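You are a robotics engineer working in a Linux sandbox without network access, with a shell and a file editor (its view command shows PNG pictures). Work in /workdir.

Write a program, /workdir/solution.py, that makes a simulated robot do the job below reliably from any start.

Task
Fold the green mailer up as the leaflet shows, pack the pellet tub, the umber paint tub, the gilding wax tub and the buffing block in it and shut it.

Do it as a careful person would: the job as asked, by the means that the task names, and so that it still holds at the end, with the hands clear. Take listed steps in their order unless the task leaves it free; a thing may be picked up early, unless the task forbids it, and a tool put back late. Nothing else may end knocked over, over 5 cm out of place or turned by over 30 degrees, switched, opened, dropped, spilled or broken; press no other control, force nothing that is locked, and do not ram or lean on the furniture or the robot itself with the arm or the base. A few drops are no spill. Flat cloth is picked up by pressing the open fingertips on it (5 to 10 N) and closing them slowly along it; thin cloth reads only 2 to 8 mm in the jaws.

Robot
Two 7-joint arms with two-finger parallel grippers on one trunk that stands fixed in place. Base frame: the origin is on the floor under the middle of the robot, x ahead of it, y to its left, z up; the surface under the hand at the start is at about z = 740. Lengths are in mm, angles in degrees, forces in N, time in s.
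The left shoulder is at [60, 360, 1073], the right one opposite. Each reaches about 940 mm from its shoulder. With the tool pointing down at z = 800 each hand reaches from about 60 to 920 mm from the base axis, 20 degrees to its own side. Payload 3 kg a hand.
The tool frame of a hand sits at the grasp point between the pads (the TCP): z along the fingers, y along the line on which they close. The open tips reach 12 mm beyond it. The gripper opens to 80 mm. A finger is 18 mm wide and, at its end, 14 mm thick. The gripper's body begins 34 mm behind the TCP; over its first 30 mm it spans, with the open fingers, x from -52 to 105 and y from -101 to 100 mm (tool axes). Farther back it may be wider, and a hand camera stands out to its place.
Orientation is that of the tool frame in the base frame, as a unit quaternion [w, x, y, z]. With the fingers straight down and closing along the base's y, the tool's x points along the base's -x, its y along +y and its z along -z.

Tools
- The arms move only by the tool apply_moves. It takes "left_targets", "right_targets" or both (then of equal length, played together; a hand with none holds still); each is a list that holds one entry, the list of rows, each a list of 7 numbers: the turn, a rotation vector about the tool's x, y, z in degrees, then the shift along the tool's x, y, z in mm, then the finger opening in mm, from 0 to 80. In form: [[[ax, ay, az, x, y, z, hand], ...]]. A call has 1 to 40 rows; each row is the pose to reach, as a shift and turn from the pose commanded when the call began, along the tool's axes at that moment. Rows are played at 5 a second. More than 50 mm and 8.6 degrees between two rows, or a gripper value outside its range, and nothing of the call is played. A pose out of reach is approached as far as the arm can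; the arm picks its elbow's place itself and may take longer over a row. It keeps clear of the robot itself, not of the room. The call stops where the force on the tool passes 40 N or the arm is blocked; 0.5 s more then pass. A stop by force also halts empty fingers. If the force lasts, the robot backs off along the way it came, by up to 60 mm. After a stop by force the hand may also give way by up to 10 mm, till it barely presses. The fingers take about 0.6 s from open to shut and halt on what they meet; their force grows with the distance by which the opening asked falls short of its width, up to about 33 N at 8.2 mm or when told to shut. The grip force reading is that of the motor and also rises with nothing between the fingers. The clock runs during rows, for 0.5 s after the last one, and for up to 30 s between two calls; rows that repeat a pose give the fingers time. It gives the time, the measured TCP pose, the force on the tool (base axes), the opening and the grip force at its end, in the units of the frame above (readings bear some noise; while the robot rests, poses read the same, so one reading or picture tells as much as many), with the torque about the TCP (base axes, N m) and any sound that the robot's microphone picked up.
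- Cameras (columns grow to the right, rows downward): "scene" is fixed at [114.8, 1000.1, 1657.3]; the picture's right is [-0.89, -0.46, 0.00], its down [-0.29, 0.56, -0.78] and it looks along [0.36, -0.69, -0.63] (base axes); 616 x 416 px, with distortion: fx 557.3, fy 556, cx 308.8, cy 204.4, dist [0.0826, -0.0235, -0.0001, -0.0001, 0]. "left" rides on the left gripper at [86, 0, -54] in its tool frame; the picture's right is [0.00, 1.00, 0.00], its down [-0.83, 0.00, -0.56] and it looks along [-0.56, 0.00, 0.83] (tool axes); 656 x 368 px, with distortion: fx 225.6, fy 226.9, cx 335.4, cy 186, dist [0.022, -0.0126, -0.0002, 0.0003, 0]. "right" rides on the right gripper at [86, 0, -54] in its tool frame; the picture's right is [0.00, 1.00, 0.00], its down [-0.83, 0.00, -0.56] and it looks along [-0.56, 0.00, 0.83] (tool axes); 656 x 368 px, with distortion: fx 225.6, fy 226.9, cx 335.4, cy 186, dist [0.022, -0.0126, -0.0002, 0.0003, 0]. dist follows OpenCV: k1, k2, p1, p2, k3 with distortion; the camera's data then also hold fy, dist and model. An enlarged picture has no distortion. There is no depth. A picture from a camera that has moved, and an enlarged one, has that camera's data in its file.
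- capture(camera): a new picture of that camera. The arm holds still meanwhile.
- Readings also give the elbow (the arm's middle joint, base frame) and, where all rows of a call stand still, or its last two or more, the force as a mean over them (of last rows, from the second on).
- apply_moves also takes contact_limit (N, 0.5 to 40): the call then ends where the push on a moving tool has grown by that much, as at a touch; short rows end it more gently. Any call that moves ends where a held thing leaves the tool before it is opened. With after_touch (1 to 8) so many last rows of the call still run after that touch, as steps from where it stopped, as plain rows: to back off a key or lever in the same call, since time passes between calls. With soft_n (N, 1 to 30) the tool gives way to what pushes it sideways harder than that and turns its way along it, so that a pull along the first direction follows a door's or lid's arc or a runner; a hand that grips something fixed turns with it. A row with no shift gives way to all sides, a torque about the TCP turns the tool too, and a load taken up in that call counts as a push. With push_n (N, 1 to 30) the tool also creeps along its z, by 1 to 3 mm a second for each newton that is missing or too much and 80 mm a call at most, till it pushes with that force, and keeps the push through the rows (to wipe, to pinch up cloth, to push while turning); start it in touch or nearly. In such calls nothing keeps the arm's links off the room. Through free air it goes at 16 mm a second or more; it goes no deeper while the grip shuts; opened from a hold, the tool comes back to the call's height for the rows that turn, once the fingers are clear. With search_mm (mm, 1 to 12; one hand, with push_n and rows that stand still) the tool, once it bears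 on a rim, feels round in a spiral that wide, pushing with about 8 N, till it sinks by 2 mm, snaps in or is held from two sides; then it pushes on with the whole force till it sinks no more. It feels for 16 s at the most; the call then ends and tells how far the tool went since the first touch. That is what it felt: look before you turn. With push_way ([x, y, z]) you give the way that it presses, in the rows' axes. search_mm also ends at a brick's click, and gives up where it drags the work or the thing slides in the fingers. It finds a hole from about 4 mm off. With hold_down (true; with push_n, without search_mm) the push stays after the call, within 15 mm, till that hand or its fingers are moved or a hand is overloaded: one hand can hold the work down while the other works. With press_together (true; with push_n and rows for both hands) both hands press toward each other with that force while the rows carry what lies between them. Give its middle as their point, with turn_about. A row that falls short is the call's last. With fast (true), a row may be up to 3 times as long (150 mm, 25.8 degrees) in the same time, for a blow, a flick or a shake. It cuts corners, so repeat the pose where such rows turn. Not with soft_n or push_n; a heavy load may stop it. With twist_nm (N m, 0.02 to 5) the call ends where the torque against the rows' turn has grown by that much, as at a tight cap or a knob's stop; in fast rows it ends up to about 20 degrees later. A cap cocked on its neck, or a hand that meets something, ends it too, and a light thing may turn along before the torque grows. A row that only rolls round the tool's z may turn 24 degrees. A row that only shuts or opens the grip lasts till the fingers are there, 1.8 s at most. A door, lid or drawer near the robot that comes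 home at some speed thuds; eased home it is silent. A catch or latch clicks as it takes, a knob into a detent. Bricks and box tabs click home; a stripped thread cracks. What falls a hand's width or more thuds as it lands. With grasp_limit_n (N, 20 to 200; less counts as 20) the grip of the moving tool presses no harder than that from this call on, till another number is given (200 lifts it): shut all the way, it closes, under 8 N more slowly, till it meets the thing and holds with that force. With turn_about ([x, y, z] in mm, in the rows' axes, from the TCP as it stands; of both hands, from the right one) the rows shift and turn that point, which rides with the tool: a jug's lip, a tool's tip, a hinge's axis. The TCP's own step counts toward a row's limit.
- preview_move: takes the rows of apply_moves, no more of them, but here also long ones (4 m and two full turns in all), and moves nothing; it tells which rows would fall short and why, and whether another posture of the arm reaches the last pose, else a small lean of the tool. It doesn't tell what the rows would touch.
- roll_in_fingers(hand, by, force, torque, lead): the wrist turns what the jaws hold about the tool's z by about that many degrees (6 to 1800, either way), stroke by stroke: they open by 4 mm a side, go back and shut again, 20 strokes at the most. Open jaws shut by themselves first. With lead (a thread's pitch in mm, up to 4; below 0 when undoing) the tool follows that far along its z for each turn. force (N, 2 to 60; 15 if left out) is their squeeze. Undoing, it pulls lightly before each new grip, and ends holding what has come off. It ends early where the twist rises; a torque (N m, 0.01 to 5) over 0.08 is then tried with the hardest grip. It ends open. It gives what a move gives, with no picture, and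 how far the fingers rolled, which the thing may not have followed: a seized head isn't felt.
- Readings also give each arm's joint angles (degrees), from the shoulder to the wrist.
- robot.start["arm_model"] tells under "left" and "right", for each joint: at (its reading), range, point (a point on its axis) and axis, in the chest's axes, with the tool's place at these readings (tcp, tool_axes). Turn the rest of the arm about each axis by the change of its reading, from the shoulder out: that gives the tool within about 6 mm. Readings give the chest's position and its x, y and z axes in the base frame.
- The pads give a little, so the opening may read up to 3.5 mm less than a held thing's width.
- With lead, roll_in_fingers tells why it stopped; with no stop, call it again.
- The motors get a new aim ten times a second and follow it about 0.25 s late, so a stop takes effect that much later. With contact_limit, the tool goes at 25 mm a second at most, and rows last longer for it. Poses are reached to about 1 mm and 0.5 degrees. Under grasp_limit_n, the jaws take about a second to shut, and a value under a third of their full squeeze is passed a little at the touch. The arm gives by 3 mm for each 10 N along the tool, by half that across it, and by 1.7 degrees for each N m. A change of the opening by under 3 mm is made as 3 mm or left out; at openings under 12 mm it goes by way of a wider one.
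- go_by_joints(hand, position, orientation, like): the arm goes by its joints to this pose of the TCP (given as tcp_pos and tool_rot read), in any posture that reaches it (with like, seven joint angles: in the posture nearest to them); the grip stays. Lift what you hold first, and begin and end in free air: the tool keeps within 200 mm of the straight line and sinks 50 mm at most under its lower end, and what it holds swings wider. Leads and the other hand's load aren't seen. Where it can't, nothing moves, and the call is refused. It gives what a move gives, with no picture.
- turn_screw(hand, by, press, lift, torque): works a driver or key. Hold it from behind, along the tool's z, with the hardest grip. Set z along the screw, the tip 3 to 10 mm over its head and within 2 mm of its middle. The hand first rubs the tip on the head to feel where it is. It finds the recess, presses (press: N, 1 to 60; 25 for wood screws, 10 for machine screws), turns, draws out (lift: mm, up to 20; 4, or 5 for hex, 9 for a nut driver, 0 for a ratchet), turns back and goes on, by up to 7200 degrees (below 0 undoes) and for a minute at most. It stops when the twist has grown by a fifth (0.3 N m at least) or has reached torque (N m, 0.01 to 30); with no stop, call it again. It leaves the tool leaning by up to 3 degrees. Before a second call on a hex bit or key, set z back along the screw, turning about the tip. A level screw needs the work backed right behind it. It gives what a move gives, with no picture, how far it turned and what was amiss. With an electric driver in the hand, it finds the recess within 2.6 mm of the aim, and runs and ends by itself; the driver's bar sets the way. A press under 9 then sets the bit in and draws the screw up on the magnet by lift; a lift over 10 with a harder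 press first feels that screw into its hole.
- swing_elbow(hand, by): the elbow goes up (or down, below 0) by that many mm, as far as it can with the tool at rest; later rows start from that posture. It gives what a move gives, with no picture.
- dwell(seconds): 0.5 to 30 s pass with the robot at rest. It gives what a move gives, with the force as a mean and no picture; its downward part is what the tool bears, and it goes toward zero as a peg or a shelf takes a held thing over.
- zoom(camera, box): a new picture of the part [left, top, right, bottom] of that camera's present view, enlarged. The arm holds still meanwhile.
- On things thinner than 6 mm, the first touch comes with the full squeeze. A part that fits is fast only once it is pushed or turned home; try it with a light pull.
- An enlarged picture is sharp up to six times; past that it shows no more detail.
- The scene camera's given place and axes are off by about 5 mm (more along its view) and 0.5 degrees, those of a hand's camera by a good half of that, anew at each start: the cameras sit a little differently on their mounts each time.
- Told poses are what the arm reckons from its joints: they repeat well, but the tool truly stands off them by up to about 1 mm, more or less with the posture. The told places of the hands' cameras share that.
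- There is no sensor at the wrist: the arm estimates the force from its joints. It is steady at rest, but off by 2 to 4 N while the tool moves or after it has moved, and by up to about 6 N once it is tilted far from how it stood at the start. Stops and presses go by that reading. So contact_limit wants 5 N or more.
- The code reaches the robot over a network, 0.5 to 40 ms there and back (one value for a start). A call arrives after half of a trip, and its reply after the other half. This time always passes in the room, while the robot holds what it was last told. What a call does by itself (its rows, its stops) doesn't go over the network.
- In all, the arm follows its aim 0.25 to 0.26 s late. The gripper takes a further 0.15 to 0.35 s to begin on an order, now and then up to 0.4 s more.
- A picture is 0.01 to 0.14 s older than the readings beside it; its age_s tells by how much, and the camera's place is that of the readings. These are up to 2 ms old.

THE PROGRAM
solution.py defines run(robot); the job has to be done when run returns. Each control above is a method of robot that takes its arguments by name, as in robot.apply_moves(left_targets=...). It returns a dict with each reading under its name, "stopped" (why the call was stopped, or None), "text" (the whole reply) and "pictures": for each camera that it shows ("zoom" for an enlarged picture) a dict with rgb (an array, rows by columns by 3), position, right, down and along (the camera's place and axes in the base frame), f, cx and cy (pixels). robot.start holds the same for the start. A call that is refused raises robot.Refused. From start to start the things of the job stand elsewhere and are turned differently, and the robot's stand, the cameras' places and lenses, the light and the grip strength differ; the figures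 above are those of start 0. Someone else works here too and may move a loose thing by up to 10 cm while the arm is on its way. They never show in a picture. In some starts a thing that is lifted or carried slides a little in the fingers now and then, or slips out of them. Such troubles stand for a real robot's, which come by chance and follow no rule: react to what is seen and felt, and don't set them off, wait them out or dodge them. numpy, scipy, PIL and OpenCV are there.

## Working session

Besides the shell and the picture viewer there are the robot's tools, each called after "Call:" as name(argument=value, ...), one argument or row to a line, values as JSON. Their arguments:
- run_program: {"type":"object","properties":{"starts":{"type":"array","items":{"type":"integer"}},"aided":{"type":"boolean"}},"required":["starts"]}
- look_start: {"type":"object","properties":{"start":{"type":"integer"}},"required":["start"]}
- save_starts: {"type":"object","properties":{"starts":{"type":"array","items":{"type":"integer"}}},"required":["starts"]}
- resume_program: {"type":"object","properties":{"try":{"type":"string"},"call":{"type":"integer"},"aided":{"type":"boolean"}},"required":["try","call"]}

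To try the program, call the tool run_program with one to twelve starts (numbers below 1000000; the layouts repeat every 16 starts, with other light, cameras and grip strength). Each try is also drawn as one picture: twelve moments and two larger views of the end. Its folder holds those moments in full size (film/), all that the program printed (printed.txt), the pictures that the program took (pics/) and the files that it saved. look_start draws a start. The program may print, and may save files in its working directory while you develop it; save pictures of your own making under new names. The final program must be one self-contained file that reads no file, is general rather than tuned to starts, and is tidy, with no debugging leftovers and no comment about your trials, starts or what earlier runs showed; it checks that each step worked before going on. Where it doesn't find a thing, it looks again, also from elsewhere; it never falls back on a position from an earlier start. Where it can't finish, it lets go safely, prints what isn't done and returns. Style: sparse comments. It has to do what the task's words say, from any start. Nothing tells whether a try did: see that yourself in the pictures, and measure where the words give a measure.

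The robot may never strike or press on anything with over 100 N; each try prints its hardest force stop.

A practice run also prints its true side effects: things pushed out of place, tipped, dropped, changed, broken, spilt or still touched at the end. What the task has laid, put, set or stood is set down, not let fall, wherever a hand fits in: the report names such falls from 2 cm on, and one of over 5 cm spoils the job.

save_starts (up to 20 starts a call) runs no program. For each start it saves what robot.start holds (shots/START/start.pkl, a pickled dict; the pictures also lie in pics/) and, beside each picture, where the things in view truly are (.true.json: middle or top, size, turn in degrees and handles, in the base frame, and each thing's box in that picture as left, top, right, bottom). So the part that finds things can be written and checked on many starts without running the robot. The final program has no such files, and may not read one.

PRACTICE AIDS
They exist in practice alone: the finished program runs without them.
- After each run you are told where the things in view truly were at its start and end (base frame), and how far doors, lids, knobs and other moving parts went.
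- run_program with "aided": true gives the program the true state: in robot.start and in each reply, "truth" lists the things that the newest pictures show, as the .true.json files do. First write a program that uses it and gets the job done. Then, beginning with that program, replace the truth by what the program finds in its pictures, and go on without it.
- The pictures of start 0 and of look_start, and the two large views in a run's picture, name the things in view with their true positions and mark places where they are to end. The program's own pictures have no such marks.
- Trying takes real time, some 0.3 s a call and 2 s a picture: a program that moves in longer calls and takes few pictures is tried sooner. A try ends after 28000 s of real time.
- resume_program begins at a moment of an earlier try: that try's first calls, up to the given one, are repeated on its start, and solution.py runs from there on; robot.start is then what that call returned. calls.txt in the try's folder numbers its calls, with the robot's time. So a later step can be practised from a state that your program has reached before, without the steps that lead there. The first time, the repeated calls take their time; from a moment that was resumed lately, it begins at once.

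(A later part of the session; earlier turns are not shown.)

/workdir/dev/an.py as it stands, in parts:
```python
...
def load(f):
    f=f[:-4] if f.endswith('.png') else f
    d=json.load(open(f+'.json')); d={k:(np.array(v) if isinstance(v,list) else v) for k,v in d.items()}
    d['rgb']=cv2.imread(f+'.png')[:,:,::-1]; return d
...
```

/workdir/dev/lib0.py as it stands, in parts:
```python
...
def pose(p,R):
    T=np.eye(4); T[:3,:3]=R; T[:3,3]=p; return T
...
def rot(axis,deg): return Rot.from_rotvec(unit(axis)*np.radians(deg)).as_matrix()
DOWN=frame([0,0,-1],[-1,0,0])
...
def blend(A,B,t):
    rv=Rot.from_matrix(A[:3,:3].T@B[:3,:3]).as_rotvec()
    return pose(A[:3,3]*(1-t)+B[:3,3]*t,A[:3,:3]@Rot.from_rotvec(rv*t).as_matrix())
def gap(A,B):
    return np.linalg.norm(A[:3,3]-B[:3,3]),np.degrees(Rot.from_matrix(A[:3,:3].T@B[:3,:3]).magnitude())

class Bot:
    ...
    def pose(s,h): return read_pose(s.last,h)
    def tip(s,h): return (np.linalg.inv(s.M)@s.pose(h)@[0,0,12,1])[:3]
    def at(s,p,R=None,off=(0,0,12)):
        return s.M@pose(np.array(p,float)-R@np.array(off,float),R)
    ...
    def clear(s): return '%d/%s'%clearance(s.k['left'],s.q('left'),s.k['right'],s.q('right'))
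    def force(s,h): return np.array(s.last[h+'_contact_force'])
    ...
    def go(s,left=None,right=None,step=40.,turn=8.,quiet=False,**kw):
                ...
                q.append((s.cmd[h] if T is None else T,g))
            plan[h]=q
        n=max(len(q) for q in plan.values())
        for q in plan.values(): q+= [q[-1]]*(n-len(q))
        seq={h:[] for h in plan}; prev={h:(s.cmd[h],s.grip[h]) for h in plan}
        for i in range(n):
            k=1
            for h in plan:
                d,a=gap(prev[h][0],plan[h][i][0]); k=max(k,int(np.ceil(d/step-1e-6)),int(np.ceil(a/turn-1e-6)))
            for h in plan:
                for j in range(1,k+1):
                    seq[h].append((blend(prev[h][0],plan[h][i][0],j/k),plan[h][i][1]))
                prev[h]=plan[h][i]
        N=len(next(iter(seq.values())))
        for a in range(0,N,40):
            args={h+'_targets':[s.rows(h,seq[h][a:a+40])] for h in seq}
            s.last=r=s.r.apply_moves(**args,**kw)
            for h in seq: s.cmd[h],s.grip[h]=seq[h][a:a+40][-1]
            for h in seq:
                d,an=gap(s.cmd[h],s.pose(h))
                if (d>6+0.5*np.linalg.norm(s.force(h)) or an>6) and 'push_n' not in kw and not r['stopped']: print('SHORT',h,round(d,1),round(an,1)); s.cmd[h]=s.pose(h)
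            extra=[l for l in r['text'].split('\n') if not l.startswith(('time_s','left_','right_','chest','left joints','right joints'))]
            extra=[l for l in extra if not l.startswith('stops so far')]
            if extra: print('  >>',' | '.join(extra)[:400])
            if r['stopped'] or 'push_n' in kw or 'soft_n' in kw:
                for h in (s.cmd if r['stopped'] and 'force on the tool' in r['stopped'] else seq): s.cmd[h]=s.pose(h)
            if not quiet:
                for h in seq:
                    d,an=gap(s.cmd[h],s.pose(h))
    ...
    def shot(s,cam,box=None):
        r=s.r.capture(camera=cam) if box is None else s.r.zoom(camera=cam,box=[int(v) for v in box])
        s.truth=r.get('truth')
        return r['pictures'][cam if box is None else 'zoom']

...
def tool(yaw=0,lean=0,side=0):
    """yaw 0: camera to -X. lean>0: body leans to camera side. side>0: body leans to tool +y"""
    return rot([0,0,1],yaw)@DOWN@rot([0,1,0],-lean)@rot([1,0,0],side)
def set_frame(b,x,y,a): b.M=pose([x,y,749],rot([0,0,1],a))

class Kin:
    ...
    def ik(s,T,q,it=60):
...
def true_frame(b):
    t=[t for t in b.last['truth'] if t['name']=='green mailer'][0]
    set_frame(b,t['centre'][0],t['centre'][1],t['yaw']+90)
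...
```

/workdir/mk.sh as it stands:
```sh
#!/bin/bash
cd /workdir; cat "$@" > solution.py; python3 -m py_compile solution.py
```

```bash
cd /workdir
cat > dev/s1.py <<'E'

def ab(n): return ''.join(w[0] for w in n.split()[2:]).upper()
def st(b,tag,hs='lr'):
    d={t['name']:t for t in b.last.get('truth') or []}
    m=d.get('green mailer')
    s=' '.join(f"{ab(n)}={t['now']:.0f}" for n,t in sorted(d.items()) if 'now' in t and abs(t['now'])>.5 and 'mailer' in n)
    f=' '.join(f"{h[0]}{np.round(b.tip(h)).astype(int)}F{np.round(b.force(h)).astype(int)}" for h in('left','right') if h[0] in hs)
    if m:
        c=(np.linalg.inv(b.M)@[*m['centre'],1])[:3]; a=np.degrees(np.arctan2(b.M[1,0],b.M[0,0]))
        m=f"M{np.round(c).astype(int)}y{m['yaw']+90-a:.0f}t{m['tilt']}"
    print('#',tag,m,s,f,b.clear())
def up(b,h,d):
    T=b.pose(h).copy(); T[2,3]+=d; return T
def about(b,T,p,axis,deg):
    R=rot(axis,deg); p=np.array(p,float)
    return b.M@pose(p-R@p,R)@np.linalg.inv(b.M)@T
def drag(b):
    true_frame(b); x0=b.M[0,3]
    b.go(left=b.at([60,0,240],tool(0,-25)),quiet=True); b.shot('left')
    RL=tool(0,0)
    b.go(left=(b.at([45,0,10],RL),80),quiet=True)
    b.go(left=[b.at([45,0,-1],RL)]*3,step=3,quiet=True)
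    b.go(left=b.at([-35,0,-1],RL),step=8,quiet=True)
    b.go(left=b.at([-35,0,30],RL),quiet=True); st(b,'drag')
    true_frame(b)
def front(b):
    RL=tool(180,20); o=(9,0,12)
    def R(x,z,lean=0): return b.at([x,-25,z],tool(0,lean),(-9,0,12))
    b.go(left=[b.at([0,20,60],tool(-90)),(b.at([26,20,20],RL,o),80)],quiet=True)
    b.go(left=[b.at([26,20,-3],RL,o)]*3,step=3,quiet=True)
    b.go(right=[(R(-170,120,30),0),R(-150,-20,40),R(-112,-8,40)],step=30,quiet=True)
    pts=[]
    for a in list(range(0,131,10))+[133]*3:
        c,s=np.cos(np.radians(a)),np.sin(np.radians(a))
        pts.append(R(-59-48*c-1.5*s,1.5+48*s-1.5*c,40))
    b.go(right=pts,step=10,quiet=True); st(b,'push')
    b.last=b.r.dwell(seconds=8)
    b.go(right=[pts[10],pts[7],R(-115,40,40),R(-125,110,20)],step=25,quiet=True); st(b,'rel')
    b.go(left=b.at([60,20,130],tool(180,20),o),quiet=True)
E
cat > dev/e4.py <<'E'

def run(robot):
    b=Bot(robot); drag(b); front(b); true_frame(b)
    RL=tool(-90,0,5); o=(0,40,12); Y=30
    RR=tool(90,10)
    b.go(left=b.at([190,40,220],tool(-90,-20)),right=[(b.at([-68,-20,110],RR),60)],quiet=True); b.shot('left')
    b.go(left=b.at([296,Y,20],RL,o),right=b.at([-68,-20,32],RR),quiet=True)
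    b.go(left=b.at([296,Y,3],RL,o),right=[b.at([-62,-20,32],RR)],quiet=True)
    G=b.at([-59,-20,32],RR)
    b.go(right=[(G,0)]*6,quiet=True); st(b,'pinch'); print(b.last['right_grip_width'],b.last['right_grip_force'])
    for a in (4,8,15,8):
        b.go(right=about(b,G,(0,-149,0),(1,0,0),a),quiet=True); st(b,'roll%d'%a)
        print([(ab(t['name']),np.round((np.linalg.inv(b.M)@[*t['centre'],1])[:3]).astype(int).tolist()) for t in b.last['truth'] if ab(t['name']) in('TF','LLW','LIW')])
    b.go(left=[b.at([279,Y,3],RL,o)]*2,step=4,quiet=True); st(b,'touch')
    b.go(right=G,quiet=True); st(b,'unroll')
    def P(a):
        r=np.interp(a,[0,5,20,45,130],[220,220,218,214,190]); a=np.radians(a)
        return b.at([59+r*np.cos(a),Y,r*np.sin(a)-13],RL,o)
    a0=4
    for A in (10,20,35,50):
        b.go(left=[P(a) for a in np.linspace(a0,A,4)[1:]],step=15,quiet=True); st(b,A); a0=A
    b.shot('scene')
E
./mk.sh dev/lib0.py dev/s1.py dev/e4.py
```

```text
(no output)
```

Call:
run_program(
  starts=[9],
  aided=true,
)

```text
start 9: the program ran to its end; ended at 57 s after 29 calls; force stops 0; side effects: kit box front is still touched; picture: runs/019_start9/film.png
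truly, at the start (base frame, mm): green mailer middle [548.0, 164.0, 750.0], turned -89.0 degrees; pellet tub middle [699.0, 447.0, 764.0], turned -168.0 degrees; green mailer inside top [552.0, 164.0, 752.0], turned -89.0 degrees; umber paint tub middle [690.0, -82.0, 762.0], turned 137.0 degrees; gilding wax tub middle [480.0, -99.0, 760.0], turned 167.0 degrees; buffing block middle [696.0, -161.0, 760.0], turned -86.0 degrees; green mailer left outer wall middle [545.0, 291.0, 750.0], turned to 0.0 degrees (shut 90.0, open 0.0); green mailer left front ear middle [458.0, 283.0, 750.0], turned to -0.0 degrees (shut 90.0, open 0.0); green mailer left wall top middle [544.0, 324.0, 750.0], turned to -0.0 degrees (shut 90.0, open 0.0); green mailer left inner wall middle [543.0, 355.0, 750.0], turned to -0.0 degrees (shut 90.0, open 0.0); green mailer front wall middle [460.0, 162.0, 750.0], turned to 0.0 degrees (shut 90.0, open 0.0); green mailer left back ear middle [632.0, 287.0, 750.0], turned to 0.0 degrees (shut 90.0, open 0.0); green mailer right inner wall middle [552.0, -28.0, 750.0], turned to -0.0 degrees (shut 90.0, open 0.0); green mailer back wall middle [636.0, 166.0, 750.0], turned to -0.0 degrees (shut 90.0, open 0.0); packing board middle [639.0, 166.0, 744.0], turned -89.0 degrees; green mailer right wall top middle [551.0, 4.0, 750.0], turned to -0.0 degrees (shut 90.0, open 0.0)
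truly, at the end (base frame, mm): green mailer middle [498.0, 161.0, 750.0], turned -88.0 degrees; pellet tub middle [699.0, 447.0, 764.0], turned -168.0 degrees; green mailer inside top [502.0, 161.0, 752.0], turned -88.0 degrees; umber paint tub middle [690.0, -82.0, 762.0], turned 137.0 degrees; gilding wax tub middle [480.0, -99.0, 760.0], turned 167.0 degrees; buffing block middle [696.0, -161.0, 760.0], turned -86.0 degrees; green mailer front wall middle [439.0, 159.0, 779.0], turned to 89.8 degrees (shut 90.0, open 0.0); green mailer right front ear middle [443.0, 38.0, 778.0], turned to 0.0 degrees (shut 90.0, open 0.0); green mailer right outer wall middle [502.0, 33.0, 751.0], turned to 0.7 degrees (shut 90.0, open 0.0); green mailer left front ear middle [435.0, 280.0, 778.0], turned to -0.1 degrees (shut 90.0, open 0.0); green mailer back wall middle [586.0, 163.0, 750.0], turned to -0.0 degrees (shut 90.0, open 0.0); green mailer right wall top middle [503.0, 1.0, 751.0], turned to 0.7 degrees (shut 90.0, open 0.0); green mailer left outer wall middle [494.0, 288.0, 751.0], turned to 0.7 degrees (shut 90.0, open 0.0); green mailer lid middle [672.0, 166.0, 751.0], turned to 0.1 degrees (shut 90.0, open 0.0); packing board middle [639.0, 166.0, 744.0], turned -89.0 degrees; green mailer right back ear middle [588.0, 42.0, 751.0], turned to 1.3 degrees (shut 90.0, open 0.0)
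truly, parts that move: green mailer left outer wall turns from 90 (shut) to 0 (open) degrees: 0 at the start, 0 to 0.7 on the way, 0.7 at the end; green mailer left front ear turns from 90 (shut) to 0 (open) degrees: -0 at the start, -0.1 to -0 on the way, -0.1 at the end; green mailer left wall top turns from 90 (shut) to 0 (open) degrees: -0 at the start, -0 to -0 on the way, -0 at the end; green mailer left inner wall turns from 90 (shut) to 0 (open) degrees: -0 at the start, -0 to -0 on the way, -0 at the end; green mailer front wall turns from 90 (shut) to 0 (open) degrees: 0 at the start, 0 to 127.8 on the way, 89.8 at the end; green mailer left back ear turns from 90 (shut) to 0 (open) degrees: 0 at the start, 0 to 0 on the way, 0 at the end; green mailer right inner wall turns from 90 (shut) to 0 (open) degrees: -0 at the start, -0 to -0 on the way, -0 at the end; green mailer back wall turns from 90 (shut) to 0 (open) degrees: -0 at the start, -0 to 2.2 on the way, -0 at the end
# drag M[-54  -1   1]y1t0  l[-35   1  30]F[ 0  1 -2] r[ 104 -307  234]F[0 1 1] 194/77
# push M[3 0 1]y0t0 FW=128 l[20 19  6]F[ 2  0 12] r[-35 -25  34]F[-4 -1  2] 36/77
# rel M[3 0 1]y0t0 FW=75 l[20 19  6]F[ 2  1 13] r[-133  -26  108]F[ 0  1 -1] 109/67
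# pinch M[ 0 -1  1]y0t0 FW=90 l[256  29   7]F[2 0 0] r[-59 -20  33]F[ 0 -1  2] 123/77
2.9 28.8
# roll4 M[ 0 -1  9]y0t3 FW=89 ROW=2 RWT=1 l[256  30   7]F[2 0 0] r[-59 -22  41]F[0 0 0] 127/77
[('TF', [257, -1, 6]), ('LLW', [176, 107, 14])]
# roll8 M[ 0 -4 16]y1t5 BW=1 FW=86 L=2 ROW=2 RWT=1 l[256  29   8]F[0 0 2] r[-59 -26  50]F[ 2  2 -1] 128/77
[('TF', [257, -1, 7]), ('LLW', [175, 106, 16])]
# roll15 M[  0 -11  26]y2t8 BW=2 FW=82 L=3 ROW=1 RWT=1 TF=2 l[256  29   9]F[-2 -1  3] r[-59 -33  65]F[1 3 1] 135/77
[('TF', [256, -2, 7]), ('LLW', [171, 103, 18])]
# roll8 M[  1 -10  12]y0t5 BW=2 FW=86 LLW=1 L=2 ROW=1 RWT=1 TF=1 l[256  29   7]F[ 0 -2  0] r[-59 -26  50]F[1 3 1] 130/77
[('TF', [258, -10, 5]), ('LLW', [176, 98, 2])]
# touch M[ -2 -10  12]y0t5 BW=2 FW=86 LLW=2 L=2 ROW=1 RWT=1 TF=1 l[241  31   7]F[5 0 0] r[-60 -26  49]F[-5  2 -2] 117/77
# unroll M[ 1 -2  2]y0t0 FW=90 LLW=1 RLW=1 ROW=1 l[240  29   7]F[0 0 0] r[-58 -21  33]F[ 0 -1  3] 107/77
# 10 M[ 1 -1  2]y0t0 FW=90 LLW=1 RLW=1 ROW=1 l[235  29  29]F[ 0  0 -3] r[-58 -20  33]F[0 1 2] 102/77
# 20 M[ 1 -2  1]y0t0 FW=90 LLW=1 ROW=1 RWT=1 l[224  29  65]F[0 0 0] r[-58 -21  33]F[-1  1  3] 94/77
# 35 M[ 1 -1  1]y0t0 FW=90 LLW=1 ROW=1 RWT=1 l[196  30 114]F[ 0  1 -1] r[-59 -21  33]F[-2  1  4] 85/77
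# 50 M[ 1 -1  1]y0t0 FW=90 LOW=1 RBE=1 ROW=1 RWT=1 l[156  30 153]F[1 0 1] r[-59 -21  33]F[-1  1  3] 60/77
```

```bash
cd /workdir && sed -n '12,30p' runs/019_start9/calls.txt | tr '\n' ';' && cat > dev/e4.py <<'E'

def cen(b,*ns): print('   ',[(ab(t['name']),np.round((np.linalg.inv(b.M)@[*t['centre'],1])[:3]).astype(int).tolist()) for t in b.last['truth'] if ab(t['name']) in ns])
def run(robot):
    b=Bot(robot); set_frame(b,497,162,2)
    RR=tool(90,10)
    G=b.at([-59,-20,32],RR); b.cmd['right']=G; b.grip['right']=0
    b.go(left=b.at([190,40,240],tool(-90,-20)),quiet=True); b.shot('left')
    for a in (15,22,28,34,0):
        b.go(right=about(b,G,(-59,0,0),(0,1,0),-a),quiet=True); st(b,'pitch%d'%a,'r'); cen(b,'TF','LLW','LIW')
    b.go(right=[(G,25)]*5,quiet=True); st(b,'open','r')
    G=b.at([-59,50,32],RR)
    b.go(right=[(G,25)]+[(G,0)]*5,quiet=True); st(b,'pinch','r')
    for a in (6,10,15,0):
        b.go(right=about(b,G,(0,-149,0),(1,0,0),a),quiet=True); st(b,'roll%d'%a,'r'); cen(b,'TF','LLW','LIW')
    b.go(right=[(G,60)]*5,quiet=True); st(b,'open','r')
E
./mk.sh dev/lib0.py dev/s1.py dev/e4.py
```

```text
12 36.4 s apply_moves;13 37.7 s apply_moves;14 40.9 s apply_moves;15 40.9 s capture;16 42.8 s apply_moves;17 43.5 s apply_moves;18 45.2 s apply_moves;19 45.9 s apply_moves;20 46.6 s apply_moves;21 47.4 s apply_moves;22 48.8 s apply_moves;23 50.6 s apply_moves;24 51.3 s apply_moves;25 52.4 s apply_moves;26 53.5 s apply_moves;27 55.4 s apply_moves;28 57.1 s apply_moves;29 57.1 s capture;
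```

Call:
resume_program(
  try="runs/019_start9",
  call=18,
  aided=true,
)

```text
start 9: the program ran to its end; ended at 62 s after 14 calls; force stops 0; side effects: none; picture: runs/020_start9/film.png
truly, at the start (base frame, mm): green mailer middle [548.0, 164.0, 750.0], turned -89.0 degrees; pellet tub middle [699.0, 447.0, 764.0], turned -168.0 degrees; green mailer inside top [552.0, 164.0, 752.0], turned -89.0 degrees; umber paint tub middle [690.0, -82.0, 762.0], turned 137.0 degrees; gilding wax tub middle [480.0, -99.0, 760.0], turned 167.0 degrees; buffing block middle [696.0, -161.0, 760.0], turned -86.0 degrees; green mailer left outer wall middle [545.0, 291.0, 750.0], turned to 0.0 degrees (shut 90.0, open 0.0); green mailer left front ear middle [458.0, 283.0, 750.0], turned to -0.0 degrees (shut 90.0, open 0.0); green mailer left wall top middle [544.0, 324.0, 750.0], turned to -0.0 degrees (shut 90.0, open 0.0); green mailer left inner wall middle [543.0, 355.0, 750.0], turned to -0.0 degrees (shut 90.0, open 0.0); green mailer front wall middle [460.0, 162.0, 750.0], turned to 0.0 degrees (shut 90.0, open 0.0); green mailer left back ear middle [632.0, 287.0, 750.0], turned to 0.0 degrees (shut 90.0, open 0.0); green mailer right inner wall middle [552.0, -28.0, 750.0], turned to -0.0 degrees (shut 90.0, open 0.0); green mailer back wall middle [636.0, 166.0, 750.0], turned to -0.0 degrees (shut 90.0, open 0.0); packing board middle [639.0, 166.0, 744.0], turned -89.0 degrees; green mailer right wall top middle [551.0, 4.0, 750.0], turned to -0.0 degrees (shut 90.0, open 0.0)
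truly, at the end (base frame, mm): green mailer middle [497.0, 163.0, 751.0], turned -88.0 degrees; pellet tub middle [699.0, 447.0, 764.0], turned -168.0 degrees; green mailer inside top [501.0, 164.0, 752.0], turned -88.0 degrees; umber paint tub middle [690.0, -82.0, 762.0], turned 137.0 degrees; gilding wax tub middle [480.0, -99.0, 760.0], turned 167.0 degrees; buffing block middle [696.0, -161.0, 760.0], turned -86.0 degrees; green mailer front wall middle [431.0, 161.0, 778.0], turned to 75.1 degrees (shut 90.0, open 0.0); green mailer left front ear middle [427.0, 282.0, 777.0], turned to 0.0 degrees (shut 90.0, open 0.0); green mailer left outer wall middle [493.0, 291.0, 751.0], turned to 0.2 degrees (shut 90.0, open 0.0); green mailer left wall top middle [491.0, 323.0, 751.0], turned to -0.0 degrees (shut 90.0, open 0.0); green mailer back wall middle [585.0, 167.0, 751.0], turned to -0.0 degrees (shut 90.0, open 0.0); green mailer left inner wall middle [490.0, 355.0, 751.0], turned to -0.0 degrees (shut 90.0, open 0.0); green mailer right front ear middle [436.0, 40.0, 777.0], turned to -0.0 degrees (shut 90.0, open 0.0); green mailer left back ear middle [579.0, 288.0, 751.0], turned to 0.2 degrees (shut 90.0, open 0.0); green mailer right outer wall middle [502.0, 36.0, 751.0], turned to 0.7 degrees (shut 90.0, open 0.0); packing board middle [639.0, 166.0, 744.0], turned -89.0 degrees
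truly, parts that move: green mailer left outer wall turns from 90 (shut) to 0 (open) degrees: 0 at the start, 0 to 0.4 on the way, 0.2 at the end; green mailer left front ear turns from 90 (shut) to 0 (open) degrees: -0 at the start, -0 to -0 on the way, 0 at the end; green mailer left wall top turns from 90 (shut) to 0 (open) degrees: -0 at the start, -0 to -0 on the way, -0 at the end; green mailer left inner wall turns from 90 (shut) to 0 (open) degrees: -0 at the start, -0 to -0 on the way, -0 at the end; green mailer front wall turns from 90 (shut) to 0 (open) degrees: 0 at the start, 0 to 127.8 on the way, 75.1 at the end; green mailer left back ear turns from 90 (shut) to 0 (open) degrees: 0 at the start, 0 to 0.2 on the way, 0.2 at the end; green mailer right inner wall turns from 90 (shut) to 0 (open) degrees: -0 at the start, -0 to -0 on the way, -0 at the end; green mailer back wall turns from 90 (shut) to 0 (open) degrees: -0 at the start, -0.4 to 0.1 on the way, -0 at the end
# pitch15 M[ 0 -1  1]y0t0 FW=75 r[-68 -21  32]F[-1  0  2] 194/76
    []
# pitch22 M[ 0 -1  2]y0t0 FW=68 r[-71 -20  31]F[0 3 4] 203/76
    []
# pitch28 M[ 1 -2  2]y0t0 FW=62 r[-74 -21  30]F[0 0 4] 210/45
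    []
# pitch34 M[ 1 -2  2]y0t0 FW=56 r[-76 -21  28]F[1 1 2] 213/45
    []
# pitch0 M[ 1 -1  1]y0t0 FW=89 r[-59 -20  34]F[ 2 -1  4] 169/76
    []
# open M[ 1 -1  1]y0t0 FW=77 r[-59 -20  34]F[ 2  0 -1] 169/76
# pinch M[0 1 1]y0t0 FW=90 r[-59  50  33]F[0 1 1] 159/36
# roll6 M[ 0  1 16]y0t6 FW=90 ROW=2 r[-60  46  52]F[ 1  0 -2] 126/36
    [('LIW', [0, 192, 35])]
# roll10 M[ 1 -1 27]y0t10 FW=89 ROW=2 RWT=4 r[-59  41  67]F[0 2 0] 102/36
    [('LIW', [1, 188, 60])]
# roll15 M[ 1 -4 39]y0t15 FW=90 ROW=2 r[-59  34  82]F[ 0  1 -1] 75/36
    [('LIW', [-1, 181, 88]), ('LLW', [176, 101, 66])]
# roll0 M[0 2 1]y0t0 FW=90 ROW=1 r[-59  50  33]F[-1  2  5] 159/36
    [('LIW', [0, 193, 2])]
# open M[0 1 2]y0t0 FW=75 ROW=1 r[-59  50  32]F[ 0 -2  1] 159/36
```

```bash
cd /workdir
cat >> dev/s1.py <<'E'
def cen(b,*ns): print('   ',[(ab(t['name']),np.round((np.linalg.inv(b.M)@[*t['centre'],1])[:3]).astype(int).tolist()) for t in b.last['truth'] if ab(t['name']) in ns])
def pinch(b,h,Y,lean=10,z=32,**other):
    RR=tool(90 if h=='right' else -90,lean)
    b.go(**{h:[(b.at([-68,Y,95],RR),60)]},**other,quiet=True)
    G=b.at([-59,Y,z],RR)
    b.go(**{h:[b.at([-68,Y,z],RR),b.at([-62,Y,z],RR)]+[(G,0)]*6},quiet=True)
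    return G
E
cat > dev/e4.py <<'E'

def back1(b):
    RL=tool(-90,0,10); o=(0,40,12); Y=50
    b.go(left=b.at([230,40,240],tool(-90,-20)),quiet=True); b.shot('left')
    G=pinch(b,'right',50,left=b.at([300,Y,12],RL,o))
    b.go(right=about(b,G,(0,-149,0),(1,0,0),11),quiet=True); st(b,'roll'); cen(b,'TF')
    b.go(left=[b.at([279,Y,12],RL,o)]*2,step=5,quiet=True); st(b,'touch')
    def P(a):
        r=np.interp(a,[0,5,20,45,130],[219,219,217,214,190]); a=np.radians(a)
        return b.at([59+r*np.cos(a),Y,r*np.sin(a)-13],RL,o)
    b.go(left=P(10),right=G,step=8,quiet=True); st(b,'unroll')
    a0=10
    for A in (20,35,50,60):
        b.go(left=[P(a) for a in np.linspace(a0,A,4)[1:]],step=15,quiet=True); st(b,A); a0=A
def run(robot):
    b=Bot(robot); set_frame(b,497,162,2)
    back1(b)
    b.shot('scene'); st(b,'')
E
./mk.sh dev/lib0.py dev/s1.py dev/e4.py
```

```text
(no output)
```

Call:
resume_program(
  try="runs/019_start9",
  call=13,
  aided=true,
)

```text
start 9: the program ran to its end; ended at 56 s after 12 calls; force stops 0; side effects: kit box front is still touched; kit box flap is still touched; picture: runs/021_start9/film.png
truly, at the start (base frame, mm): green mailer middle [548.0, 164.0, 750.0], turned -89.0 degrees; pellet tub middle [699.0, 447.0, 764.0], turned -168.0 degrees; green mailer inside top [552.0, 164.0, 752.0], turned -89.0 degrees; umber paint tub middle [690.0, -82.0, 762.0], turned 137.0 degrees; gilding wax tub middle [480.0, -99.0, 760.0], turned 167.0 degrees; buffing block middle [696.0, -161.0, 760.0], turned -86.0 degrees; green mailer left outer wall middle [545.0, 291.0, 750.0], turned to 0.0 degrees (shut 90.0, open 0.0); green mailer left front ear middle [458.0, 283.0, 750.0], turned to -0.0 degrees (shut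 90.0, open 0.0); green mailer left wall top middle [544.0, 324.0, 750.0], turned to -0.0 degrees (shut 90.0, open 0.0); green mailer left inner wall middle [543.0, 355.0, 750.0], turned to -0.0 degrees (shut 90.0, open 0.0); green mailer front wall middle [460.0, 162.0, 750.0], turned to 0.0 degrees (shut 90.0, open 0.0); green mailer left back ear middle [632.0, 287.0, 750.0], turned to 0.0 degrees (shut 90.0, open 0.0); green mailer right inner wall middle [552.0, -28.0, 750.0], turned to -0.0 degrees (shut 90.0, open 0.0); green mailer back wall middle [636.0, 166.0, 750.0], turned to -0.0 degrees (shut 90.0, open 0.0); packing board middle [639.0, 166.0, 744.0], turned -89.0 degrees; green mailer right wall top middle [551.0, 4.0, 750.0], turned to -0.0 degrees (shut 90.0, open 0.0)
truly, at the end (base frame, mm): green mailer middle [496.0, 162.0, 759.0], turned -88.0 degrees; pellet tub middle [699.0, 447.0, 764.0], turned -168.0 degrees; green mailer inside top [500.0, 162.0, 761.0], turned -88.0 degrees; umber paint tub middle [690.0, -82.0, 762.0], turned 137.0 degrees; gilding wax tub middle [480.0, -99.0, 760.0], turned 167.0 degrees; buffing block middle [696.0, -161.0, 760.0], turned -86.0 degrees; green mailer front wall middle [437.0, 160.0, 780.0], turned to 97.2 degrees (shut 90.0, open 0.0); green mailer tuck flap middle [657.0, 169.0, 916.0], turned to 5.0 degrees (shut 90.0, open 0.0); green mailer left front ear middle [433.0, 281.0, 778.0], turned to 0.0 degrees (shut 90.0, open 0.0); green mailer left outer wall middle [491.0, 289.0, 758.0], turned to 1.4 degrees (shut 90.0, open 0.0); green mailer lid middle [630.0, 167.0, 837.0], turned to 51.5 degrees (shut 90.0, open 0.0); green mailer left lid wing middle [626.0, 276.0, 838.0], turned to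 0.0 degrees (shut 90.0, open 0.0); green mailer left wall top middle [490.0, 322.0, 759.0], turned to -0.0 degrees (shut 90.0, open 0.0); green mailer back wall middle [582.0, 165.0, 775.0], turned to 10.8 degrees (shut 90.0, open 0.0); green mailer left inner wall middle [488.0, 353.0, 759.0], turned to -0.0 degrees (shut 90.0, open 0.0); green mailer left back ear middle [576.0, 286.0, 774.0], turned to 0.9 degrees (shut 90.0, open 0.0)
truly, parts that move: green mailer left outer wall turns from 90 (shut) to 0 (open) degrees: 0 at the start, 0 to 1.4 on the way, 1.4 at the end; green mailer left front ear turns from 90 (shut) to 0 (open) degrees: -0 at the start, -0 to -0 on the way, 0 at the end; green mailer left wall top turns from 90 (shut) to 0 (open) degrees: -0 at the start, -0 to -0 on the way, -0 at the end; green mailer left inner wall turns from 90 (shut) to 0 (open) degrees: -0 at the start, -0 to -0 on the way, -0 at the end; green mailer front wall turns from 90 (shut) to 0 (open) degrees: 0 at the start, 0 to 127.8 on the way, 97.2 at the end; green mailer left back ear turns from 90 (shut) to 0 (open) degrees: 0 at the start, 0 to 0.9 on the way, 0.9 at the end; green mailer right inner wall turns from 90 (shut) to 0 (open) degrees: -0 at the start, -0 to -0 on the way, -0 at the end; green mailer back wall turns from 90 (shut) to 0 (open) degrees: -0 at the start, -0.2 to 11.4 on the way, 10.8 at the end
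# roll M[ 0 -4 28]y0t9 FW=87 TF=1 l[260  50  20]F[ 1 -1  1] r[-59  40  70]F[ 0  1 -1] 102/36
    [('TF', [257, -2, 15])]
# touch M[-1 -5 27]y0t9 FW=87 TF=1 l[241  50  20]F[ 4 -1  0] r[-60  40  70]F[-1  2  1] 97/36
# unroll M[-3 -1  4]y0t1 BW=4 FW=91 LOW=1 L=5 TF=1 l[237  51  34]F[5 0 0] r[-61  51  34]F[-6  0  6] 158/36
# 20 M[-4 -1  3]y-1t1 BW=9 FW=92 LOW=1 L=12 TF=4 l[227  50  71]F[ 9  2 -1] r[-62  51  34]F[-6  1  5] 157/36
# 35 M[-4 -1  3]y-1t1 BW=10 FW=92 LOW=1 L=29 TF=6 l[198  51 119]F[5 0 0] r[-61  51  33]F[-7  0  5] 111/76
# 50 M[-2 -1  4]y0t2 BW=11 FW=92 LBE=1 LOW=1 L=45 TF=6 l[156  50 158]F[3 1 0] r[-60  50  34]F[-4 -1  4] 58/76
# 60 M[-1  0  9]y0t7 BW=11 FW=97 LBE=1 LOW=1 L=52 TF=5 l[124  50 176]F[3 0 0] r[-60  50  34]F[-3  0  4] 24/76
#  M[-1  0  9]y0t7 BW=11 FW=97 LBE=1 LOW=1 L=52 TF=5 l[124  50 176]F[3 0 0] r[-60  50  34]F[-3  0  4] 24/76
```

```bash
cd /workdir
cat > tmp.py <<'E'
from dev.an import *
st=pickle.load(open('shots/9/start.pkl','rb'))
K={h:Kin(st,h) for h in('left','right')}
def reach(h,T,via=None):
    k=K[h]; q=k.q0.copy(); A=k.T0
    for B in ([via] if via is not None else [])+[T]:
        for t in np.linspace(0,1,12)[1:]:
            q,ok=k.ik(blend(A,B,t),q)
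        A=B
    m=np.minimum(q-k.lim[:,0],k.lim[:,1]-q)
    return ok,int(m.min()),int(m.argmin())+1,q
for name,h,p,R,vy in [('wing y90 l-70','left',(188,120,60),tool(90,-70),45),('wing y70 l-60','left',(188,120,60),tool(70,-60),45),('wing y120 l-60','left',(188,120,60),tool(120,-60),60),
  ('wing y-240 l-60','left',(188,120,60),tool(-240,-60),-120),('wing y-225 l-60','left',(160,120,60),tool(-225,-60),-120),('wing y0 s40','left',(188,95,70),tool(0,0,40),0),('wing y-90 l40','left',(188,120,60),tool(-90,40),-45),
  ('top y90 l-60','left',(-30,120,95),tool(90,-60),45),('top y-225','left',(-30,120,95),tool(-225,-60),-120),('top y-90 l40','left',(-30,120,95),tool(-90,40),-45),
  ('side y0 s35','left',(0,180,70),tool(0,0,35),0),('rside y0 s-35','right',(0,-180,70),tool(0,0,-35),0),('rpinch','right',(-59,50,32),tool(90,10),45),('rhold','right',(10,-30,0),tool(0,-10),0),('rside','right',(0,-195,0),tool(90,20),45)]:
    out=[]
    for bx,by in((385,-25),(425,193),(497,162),(545,157),(545,-20)):
        T=pose(np.array([bx,by,749])+p-R@[0,0,12],R)
        ok,m,j,q=reach(h,T,pose(T[:3,3]+[0,0,100],tool(vy)))
        out.append(f"{'ok' if ok else 'NO'} {m:3d}@{j}")
    print(f'{name:18s}',' | '.join(out),np.round(q).astype(int))
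E
python3 tmp.py
```

```text
wing y90 l-70      ok  53@4 | ok  56@2 | ok  48@2 | ok  41@2 | ok  37@2 [-17  61  33  86  56  53  49]
wing y70 l-60      ok  56@2 | ok  54@2 | ok  44@2 | ok  34@2 | ok  33@2 [-8 65 24 68 38 72 57]
wing y120 l-60     ok  37@5 | ok  45@4 | ok  58@4 | ok  52@2 | ok  34@2 [-28  64  57 100  76   5  36]
wing y-240 l-60    NO   2@6 | NO   2@2 | NO   2@2 | NO   2@2 | NO   2@6 [ -16   71   28   77 -109  -31 -134]
wing y-225 l-60    NO   2@2 | ok   2@7 | ok   5@6 | ok   2@6 | NO   2@6 [ -21   62   37  114  -30  -31 -207]
wing y0 s40        ok  49@4 | ok  52@4 | ok  59@2 | ok  52@2 | ok  46@2 [-10  53  33  91  24  36  -9]
wing y-90 l40      ok  45@4 | ok  53@4 | ok  55@2 | ok  47@2 | ok  40@2 [-21  59  43  93   7  34 -92]
top y90 l-60       ok  15@4 | ok  20@4 | ok  30@4 | ok  38@4 | ok  40@4 [ -6  23  22 134  85  50  29]
top y-225          NO   2@5 | NO   2@4 | NO   2@6 | NO   2@6 | NO   2@5 [ -69   89   67  140 -162   30 -114]
top y-90 l40       ok  16@4 | ok  13@4 | ok  26@4 | ok  34@4 | ok  38@4 [  -6   19   29  135   69   30 -131]
side y0 s35        ok  17@4 | ok  21@4 | ok  32@4 | ok  40@4 | ok  40@4 [-10  23  27 133  57  29 -38]
rside y0 s-35      ok  14@4 | ok  37@6 | ok  41@4 | ok  47@4 | ok  39@4 [ -4  21  16 134  59  34 -42]
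rpinch             ok  27@4 | ok  53@2 | ok  51@2 | ok  48@2 | ok  49@4 [ 14  34  25 125 -16  19 -40]
rhold              ok  35@4 | ok  51@2 | ok  48@2 | ok  43@2 | ok  59@2 [ 22  39   9 110  -1  39  30]
rside              ok  20@4 | ok  31@6 | ok  38@6 | ok  44@6 | ok  38@4 [-24  35  34 136   6  12 -91]
```

```bash
cd /workdir && cat >> dev/s1.py <<'E'
ROD=tool(90,-62)
def wing_at(b,a,d=132):
    c,s=np.cos(np.radians(a)),np.sin(np.radians(a)); h=14*abs(s)+10*abs(c)+1.5
    return b.at([59+d*c+h*s,135.5,1.5+d*s-h*c],ROD,(0,0,-8))
def back1(b):
    b.go(left=[(b.at([190,120,220],tool(0,-10)),0)],quiet=True); b.shot('left')
    G=pinch(b,'right',50,left=[b.at([190,150,180],tool(60,-30)),b.at([195,175,90],ROD)])
    b.go(right=about(b,G,(0,-149,0),(1,0,0),19),quiet=True); st(b,'roll'); cen(b,'LLW')
    b.go(left=[b.at([192,160,55],ROD),b.at([192,115,50],ROD)],quiet=True); st(b,'in')
    b.go(right=[G]*2,step=12,quiet=True); st(b,'unroll')
    b.go(right=[(G,50)]*3+[b.at([-66,50,85],tool(90,10))],quiet=True); st(b,'free')
    RH=tool(0,22); o=(9,0,12)
    b.go(right=[(b.at([-20,-20,85],RH,o),80),b.at([-20,-20,22],RH,o)],quiet=True)
    b.go(right=[b.at([-22,-20,-4],RH,o)]*3,step=5,quiet=True); st(b,'hold')
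E
cat > dev/e4.py <<'E'

def run(robot):
    b=Bot(robot); set_frame(b,497,162,2)
    back1(b); a0=30
    for A in (45,70,95,115,125,132):
        b.go(left=[wing_at(b,a) for a in np.linspace(a0,A,4)[1:]],step=15,quiet=True); st(b,A); a0=A
        if A==70: b.shot('scene')
    b.last=robot.dwell(seconds=8); st(b,'dwell')
    b.shot('scene')
    b.go(left=[wing_at(b,a) for a in (115,100,80,60)],step=25,quiet=True); st(b,'rel')
E
./mk.sh dev/lib0.py dev/s1.py dev/e4.py
```

```text
(no output)
```

Call:
resume_program(
  try="runs/019_start9",
  call=13,
  aided=true,
)

```text
start 9: the program ran to its end; ended at 72 s after 20 calls; force stops 0; side effects: kit box is still touched; picture: runs/022_start9/film.png
truly, at the start (base frame, mm): green mailer middle [548.0, 164.0, 750.0], turned -89.0 degrees; pellet tub middle [699.0, 447.0, 764.0], turned -168.0 degrees; green mailer inside top [552.0, 164.0, 752.0], turned -89.0 degrees; umber paint tub middle [690.0, -82.0, 762.0], turned 137.0 degrees; gilding wax tub middle [480.0, -99.0, 760.0], turned 167.0 degrees; buffing block middle [696.0, -161.0, 760.0], turned -86.0 degrees; green mailer left outer wall middle [545.0, 291.0, 750.0], turned to 0.0 degrees (shut 90.0, open 0.0); green mailer left front ear middle [458.0, 283.0, 750.0], turned to -0.0 degrees (shut 90.0, open 0.0); green mailer left wall top middle [544.0, 324.0, 750.0], turned to -0.0 degrees (shut 90.0, open 0.0); green mailer left inner wall middle [543.0, 355.0, 750.0], turned to -0.0 degrees (shut 90.0, open 0.0); green mailer front wall middle [460.0, 162.0, 750.0], turned to 0.0 degrees (shut 90.0, open 0.0); green mailer left back ear middle [632.0, 287.0, 750.0], turned to 0.0 degrees (shut 90.0, open 0.0); green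 mailer right inner wall middle [552.0, -28.0, 750.0], turned to -0.0 degrees (shut 90.0, open 0.0); green mailer back wall middle [636.0, 166.0, 750.0], turned to -0.0 degrees (shut 90.0, open 0.0); packing board middle [639.0, 166.0, 744.0], turned -89.0 degrees; green mailer right wall top middle [551.0, 4.0, 750.0], turned to -0.0 degrees (shut 90.0, open 0.0)
truly, at the end (base frame, mm): green mailer middle [497.0, 163.0, 750.0], turned -88.0 degrees; pellet tub middle [699.0, 447.0, 764.0], turned -168.0 degrees; green mailer inside top [501.0, 163.0, 752.0], turned -88.0 degrees; umber paint tub middle [690.0, -82.0, 762.0], turned 137.0 degrees; buffing block middle [696.0, -161.0, 760.0], turned -86.0 degrees; green mailer front wall middle [431.0, 160.0, 778.0], turned to 75.1 degrees (shut 90.0, open 0.0); green mailer back wall middle [586.0, 166.0, 750.0], turned to -0.0 degrees (shut 90.0, open 0.0); green mailer right outer wall middle [502.0, 35.0, 751.0], turned to 0.7 degrees (shut 90.0, open 0.0); green mailer right front ear middle [435.0, 39.0, 777.0], turned to -0.0 degrees (shut 90.0, open 0.0); green mailer right back ear middle [588.0, 45.0, 751.0], turned to 1.3 degrees (shut 90.0, open 0.0); green mailer left outer wall middle [493.0, 290.0, 751.0], turned to 0.1 degrees (shut 90.0, open 0.0); green mailer left front ear middle [427.0, 281.0, 777.0], turned to 0.0 degrees (shut 90.0, open 0.0); packing board middle [639.0, 166.0, 744.0], turned -89.0 degrees; green mailer right inner wall middle [504.0, -29.0, 753.0], turned to 1.3 degrees (shut 90.0, open 0.0); green mailer left back ear middle [580.0, 287.0, 751.0], turned to 0.1 degrees (shut 90.0, open 0.0); green mailer left wall top middle [492.0, 322.0, 751.0], turned to -0.0 degrees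 (shut 90.0, open 0.0)
truly, parts that move: green mailer left outer wall turns from 90 (shut) to 0 (open) degrees: 0 at the start, 0 to 0.4 on the way, 0.1 at the end; green mailer left front ear turns from 90 (shut) to 0 (open) degrees: -0 at the start, -0 to -0 on the way, 0 at the end; green mailer left wall top turns from 90 (shut) to 0 (open) degrees: -0 at the start, -0 to -0 on the way, -0 at the end; green mailer left inner wall turns from 90 (shut) to 0 (open) degrees: -0 at the start, -0 to -0 on the way, -0 at the end; green mailer front wall turns from 90 (shut) to 0 (open) degrees: 0 at the start, 0 to 90 on the way, 75.1 at the end; green mailer left back ear turns from 90 (shut) to 0 (open) degrees: 0 at the start, 0 to 0.1 on the way, 0.1 at the end; green mailer right inner wall turns from 90 (shut) to 0 (open) degrees: -0 at the start, -0 to 1.3 on the way, 1.3 at the end; green mailer back wall turns from 90 (shut) to 0 (open) degrees: -0 at the start, -0.4 to -0 on the way, -0 at the end
er); short by 19.0 mm and 7.0 degrees)
# in M[ 0 -9 50]y0t18 FW=90 l[117  71 175]F[-1  0  0] r[-59  28  95]F[2 2 0] 77/36
# unroll M[0 0 1]y0t0 FW=90 ROW=1 l[117  71 175]F[-1  0  1] r[-59  50  32]F[-1  2  4] 151/66
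# free M[0 0 1]y0t0 FW=75 l[117  71 175]F[-1  0  0] r[-66  50  84]F[1 1 0] 151/36
# hold M[0 0 1]y0t0 FW=75 RBE=1 RIW=1 ROW=1 RWT=1 l[116  71 175]F[0 0 0] r[-13 -20   6]F[-2 -3 14] 185/66
SHORT left 130.4 67.9
  >> left hand out of reach, approached as far as the arm can: row 1 (row 1: joint 2, 7 at its end (1 is at the shoulder); short by 13.0 mm and 6.0 degrees)
# 45 M[0 0 1]y0t0 FW=75 RBE=1 RIW=1 ROW=1 RWT=1 l[117  72 174]F[-1  0  1] r[-13 -20   6]F[-2 -3 14] 185/66
SHORT left 90.8 67.5
  >> left hand out of reach, approached as far as the arm can: row 1 (row 1: joint 2, 7 at its end (1 is at the shoulder); short by 12.0 mm and 7.0 degrees)
# 70 M[0 0 1]y0t0 FW=75 RBE=1 RIW=1 ROW=1 RWT=1 l[117  71 174]F[0 0 1] r[-13 -20   6]F[-1 -2 13] 184/66
SHORT left 93.7 63.8
  >> left hand out of reach, approached as far as the arm can: row 1 (row 1: joint 2, 7 at its end (1 is at the shoulder); short by 6.0 mm and 4.0 degrees)
# 95 M[0 0 1]y0t0 FW=75 RBE=1 RIW=1 ROW=1 RWT=1 l[115  72 171]F[-1  0  1] r[-13 -20   6]F[-2 -3 15] 185/66
SHORT left 118.8 59.9
  >> left hand out of reach, approached as far as the arm can: row 1 (row 1: joint 2, 7 at its end (1 is at the shoulder); short by 7.0 mm and 4.0 degrees)
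# 115 M[0 1 1]y0t0 FW=75 RBE=1 RIW=1 ROW=1 RWT=1 l[108  74 168]F[ 1 -1  1] r[-13 -20   6]F[-3 -3 15] 183/66
SHORT left 132.6 56.8
  >> left hand out of reach, approached as far as the arm can: row 1 (row 1: joint 2, 7 at its end (1 is at the shoulder); short by 7.0 mm and 4.0 degrees)
# 125 M[0 1 1]y0t0 FW=75 RBE=1 RIW=1 ROW=1 RWT=1 l[102  75 165]F[ 0 -1  0] r[-13 -20   6]F[-3 -2 14] 179/66
SHORT left 140.8 53.8
  >> left hand out of reach, approached as far as the arm can: row 1 (row 1: joint 2, 7 at its end (1 is at the shoulder); short by 7.0 mm and 3.0 degrees)
# 132 M[0 1 1]y0t0 FW=75 RBE=1 RIW=1 ROW=1 RWT=1 l[ 95  76 163]F[0 1 0] r[-13 -20   6]F[-2 -2 14] 174/66
# dwell M[0 1 1]y0t0 FW=75 RBE=1 RIW=1 ROW=1 RWT=1 l[ 95  76 163]F[0 0 0] r[-13 -20   6]F[-2 -3 14] 174/66
SHORT left 98.1 52.4
  >> left hand out of reach, approached as far as the arm can: row 1 (row 1: joint 2, 7 at its end (1 is at the shoulder); short by 11.0 mm and 6.0 degrees)
# rel M[0 1 1]y0t0 FW=75 RBE=1 RIW=1 ROW=1 RWT=1 l[ 92  77 162]F[0 1 0] r[-13 -20   6]F[-2 -3 14] 172/66
```

```bash
cd /workdir && python3 - <<'E'
s=open('dev/lib0.py').read()
s=s.replace('''def gap(A,B):''','''def split(h,R):
    z=R[:,2]; ax=np.cross([0,0,-1],z); n=np.linalg.norm(ax)
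    sw=ax/n*np.arctan2(n,-z[2]) if n>1e-9 else np.zeros(3)
    x=Rot.from_rotvec(-sw).apply(R[:,0]); lo=-225 if h=='left' else -135
    return np.r_[np.degrees(sw[:2]),(np.degrees(np.arctan2(-x[1],-x[0]))-lo)%360+lo]
def between(h,A,B,t):
    a=split(h,A[:3,:3])*(1-t)+split(h,B[:3,:3])*t
    return pose(A[:3,3]*(1-t)+B[:3,3]*t,Rot.from_rotvec([a[0],a[1],0],degrees=True).as_matrix()@rot([0,0,1],a[2])@DOWN)
def span(h,A,B):
    P=[between(h,A,B,t) for t in np.linspace(0,1,7)]
    return np.linalg.norm(A[:3,3]-B[:3,3]),6*max(gap(p,q)[1] for p,q in zip(P,P[1:]))
def gap(A,B):''')
s=s.replace("d,a=gap(prev[h][0],plan[h][i][0])","d,a=span(h,prev[h][0],plan[h][i][0])")
s=s.replace("seq[h].append((blend(prev[h][0]","seq[h].append((between(h,prev[h][0]")
s=s.replace("print('SHORT',h,round(d,1),round(an,1)); s.cmd[h]=s.pose(h)","print('SHORT',h,round(d,1),round(an,1)); s.cmd[h]=s.pose(h) if 'out of reach' in r['text'] else s.cmd[h]; assert d<25 and an<15,r['text'][-300:]")
open('dev/lib0.py','w').write(s)
E
./mk.sh dev/lib0.py dev/s1.py dev/e4.py
```

```text
(no output)
```

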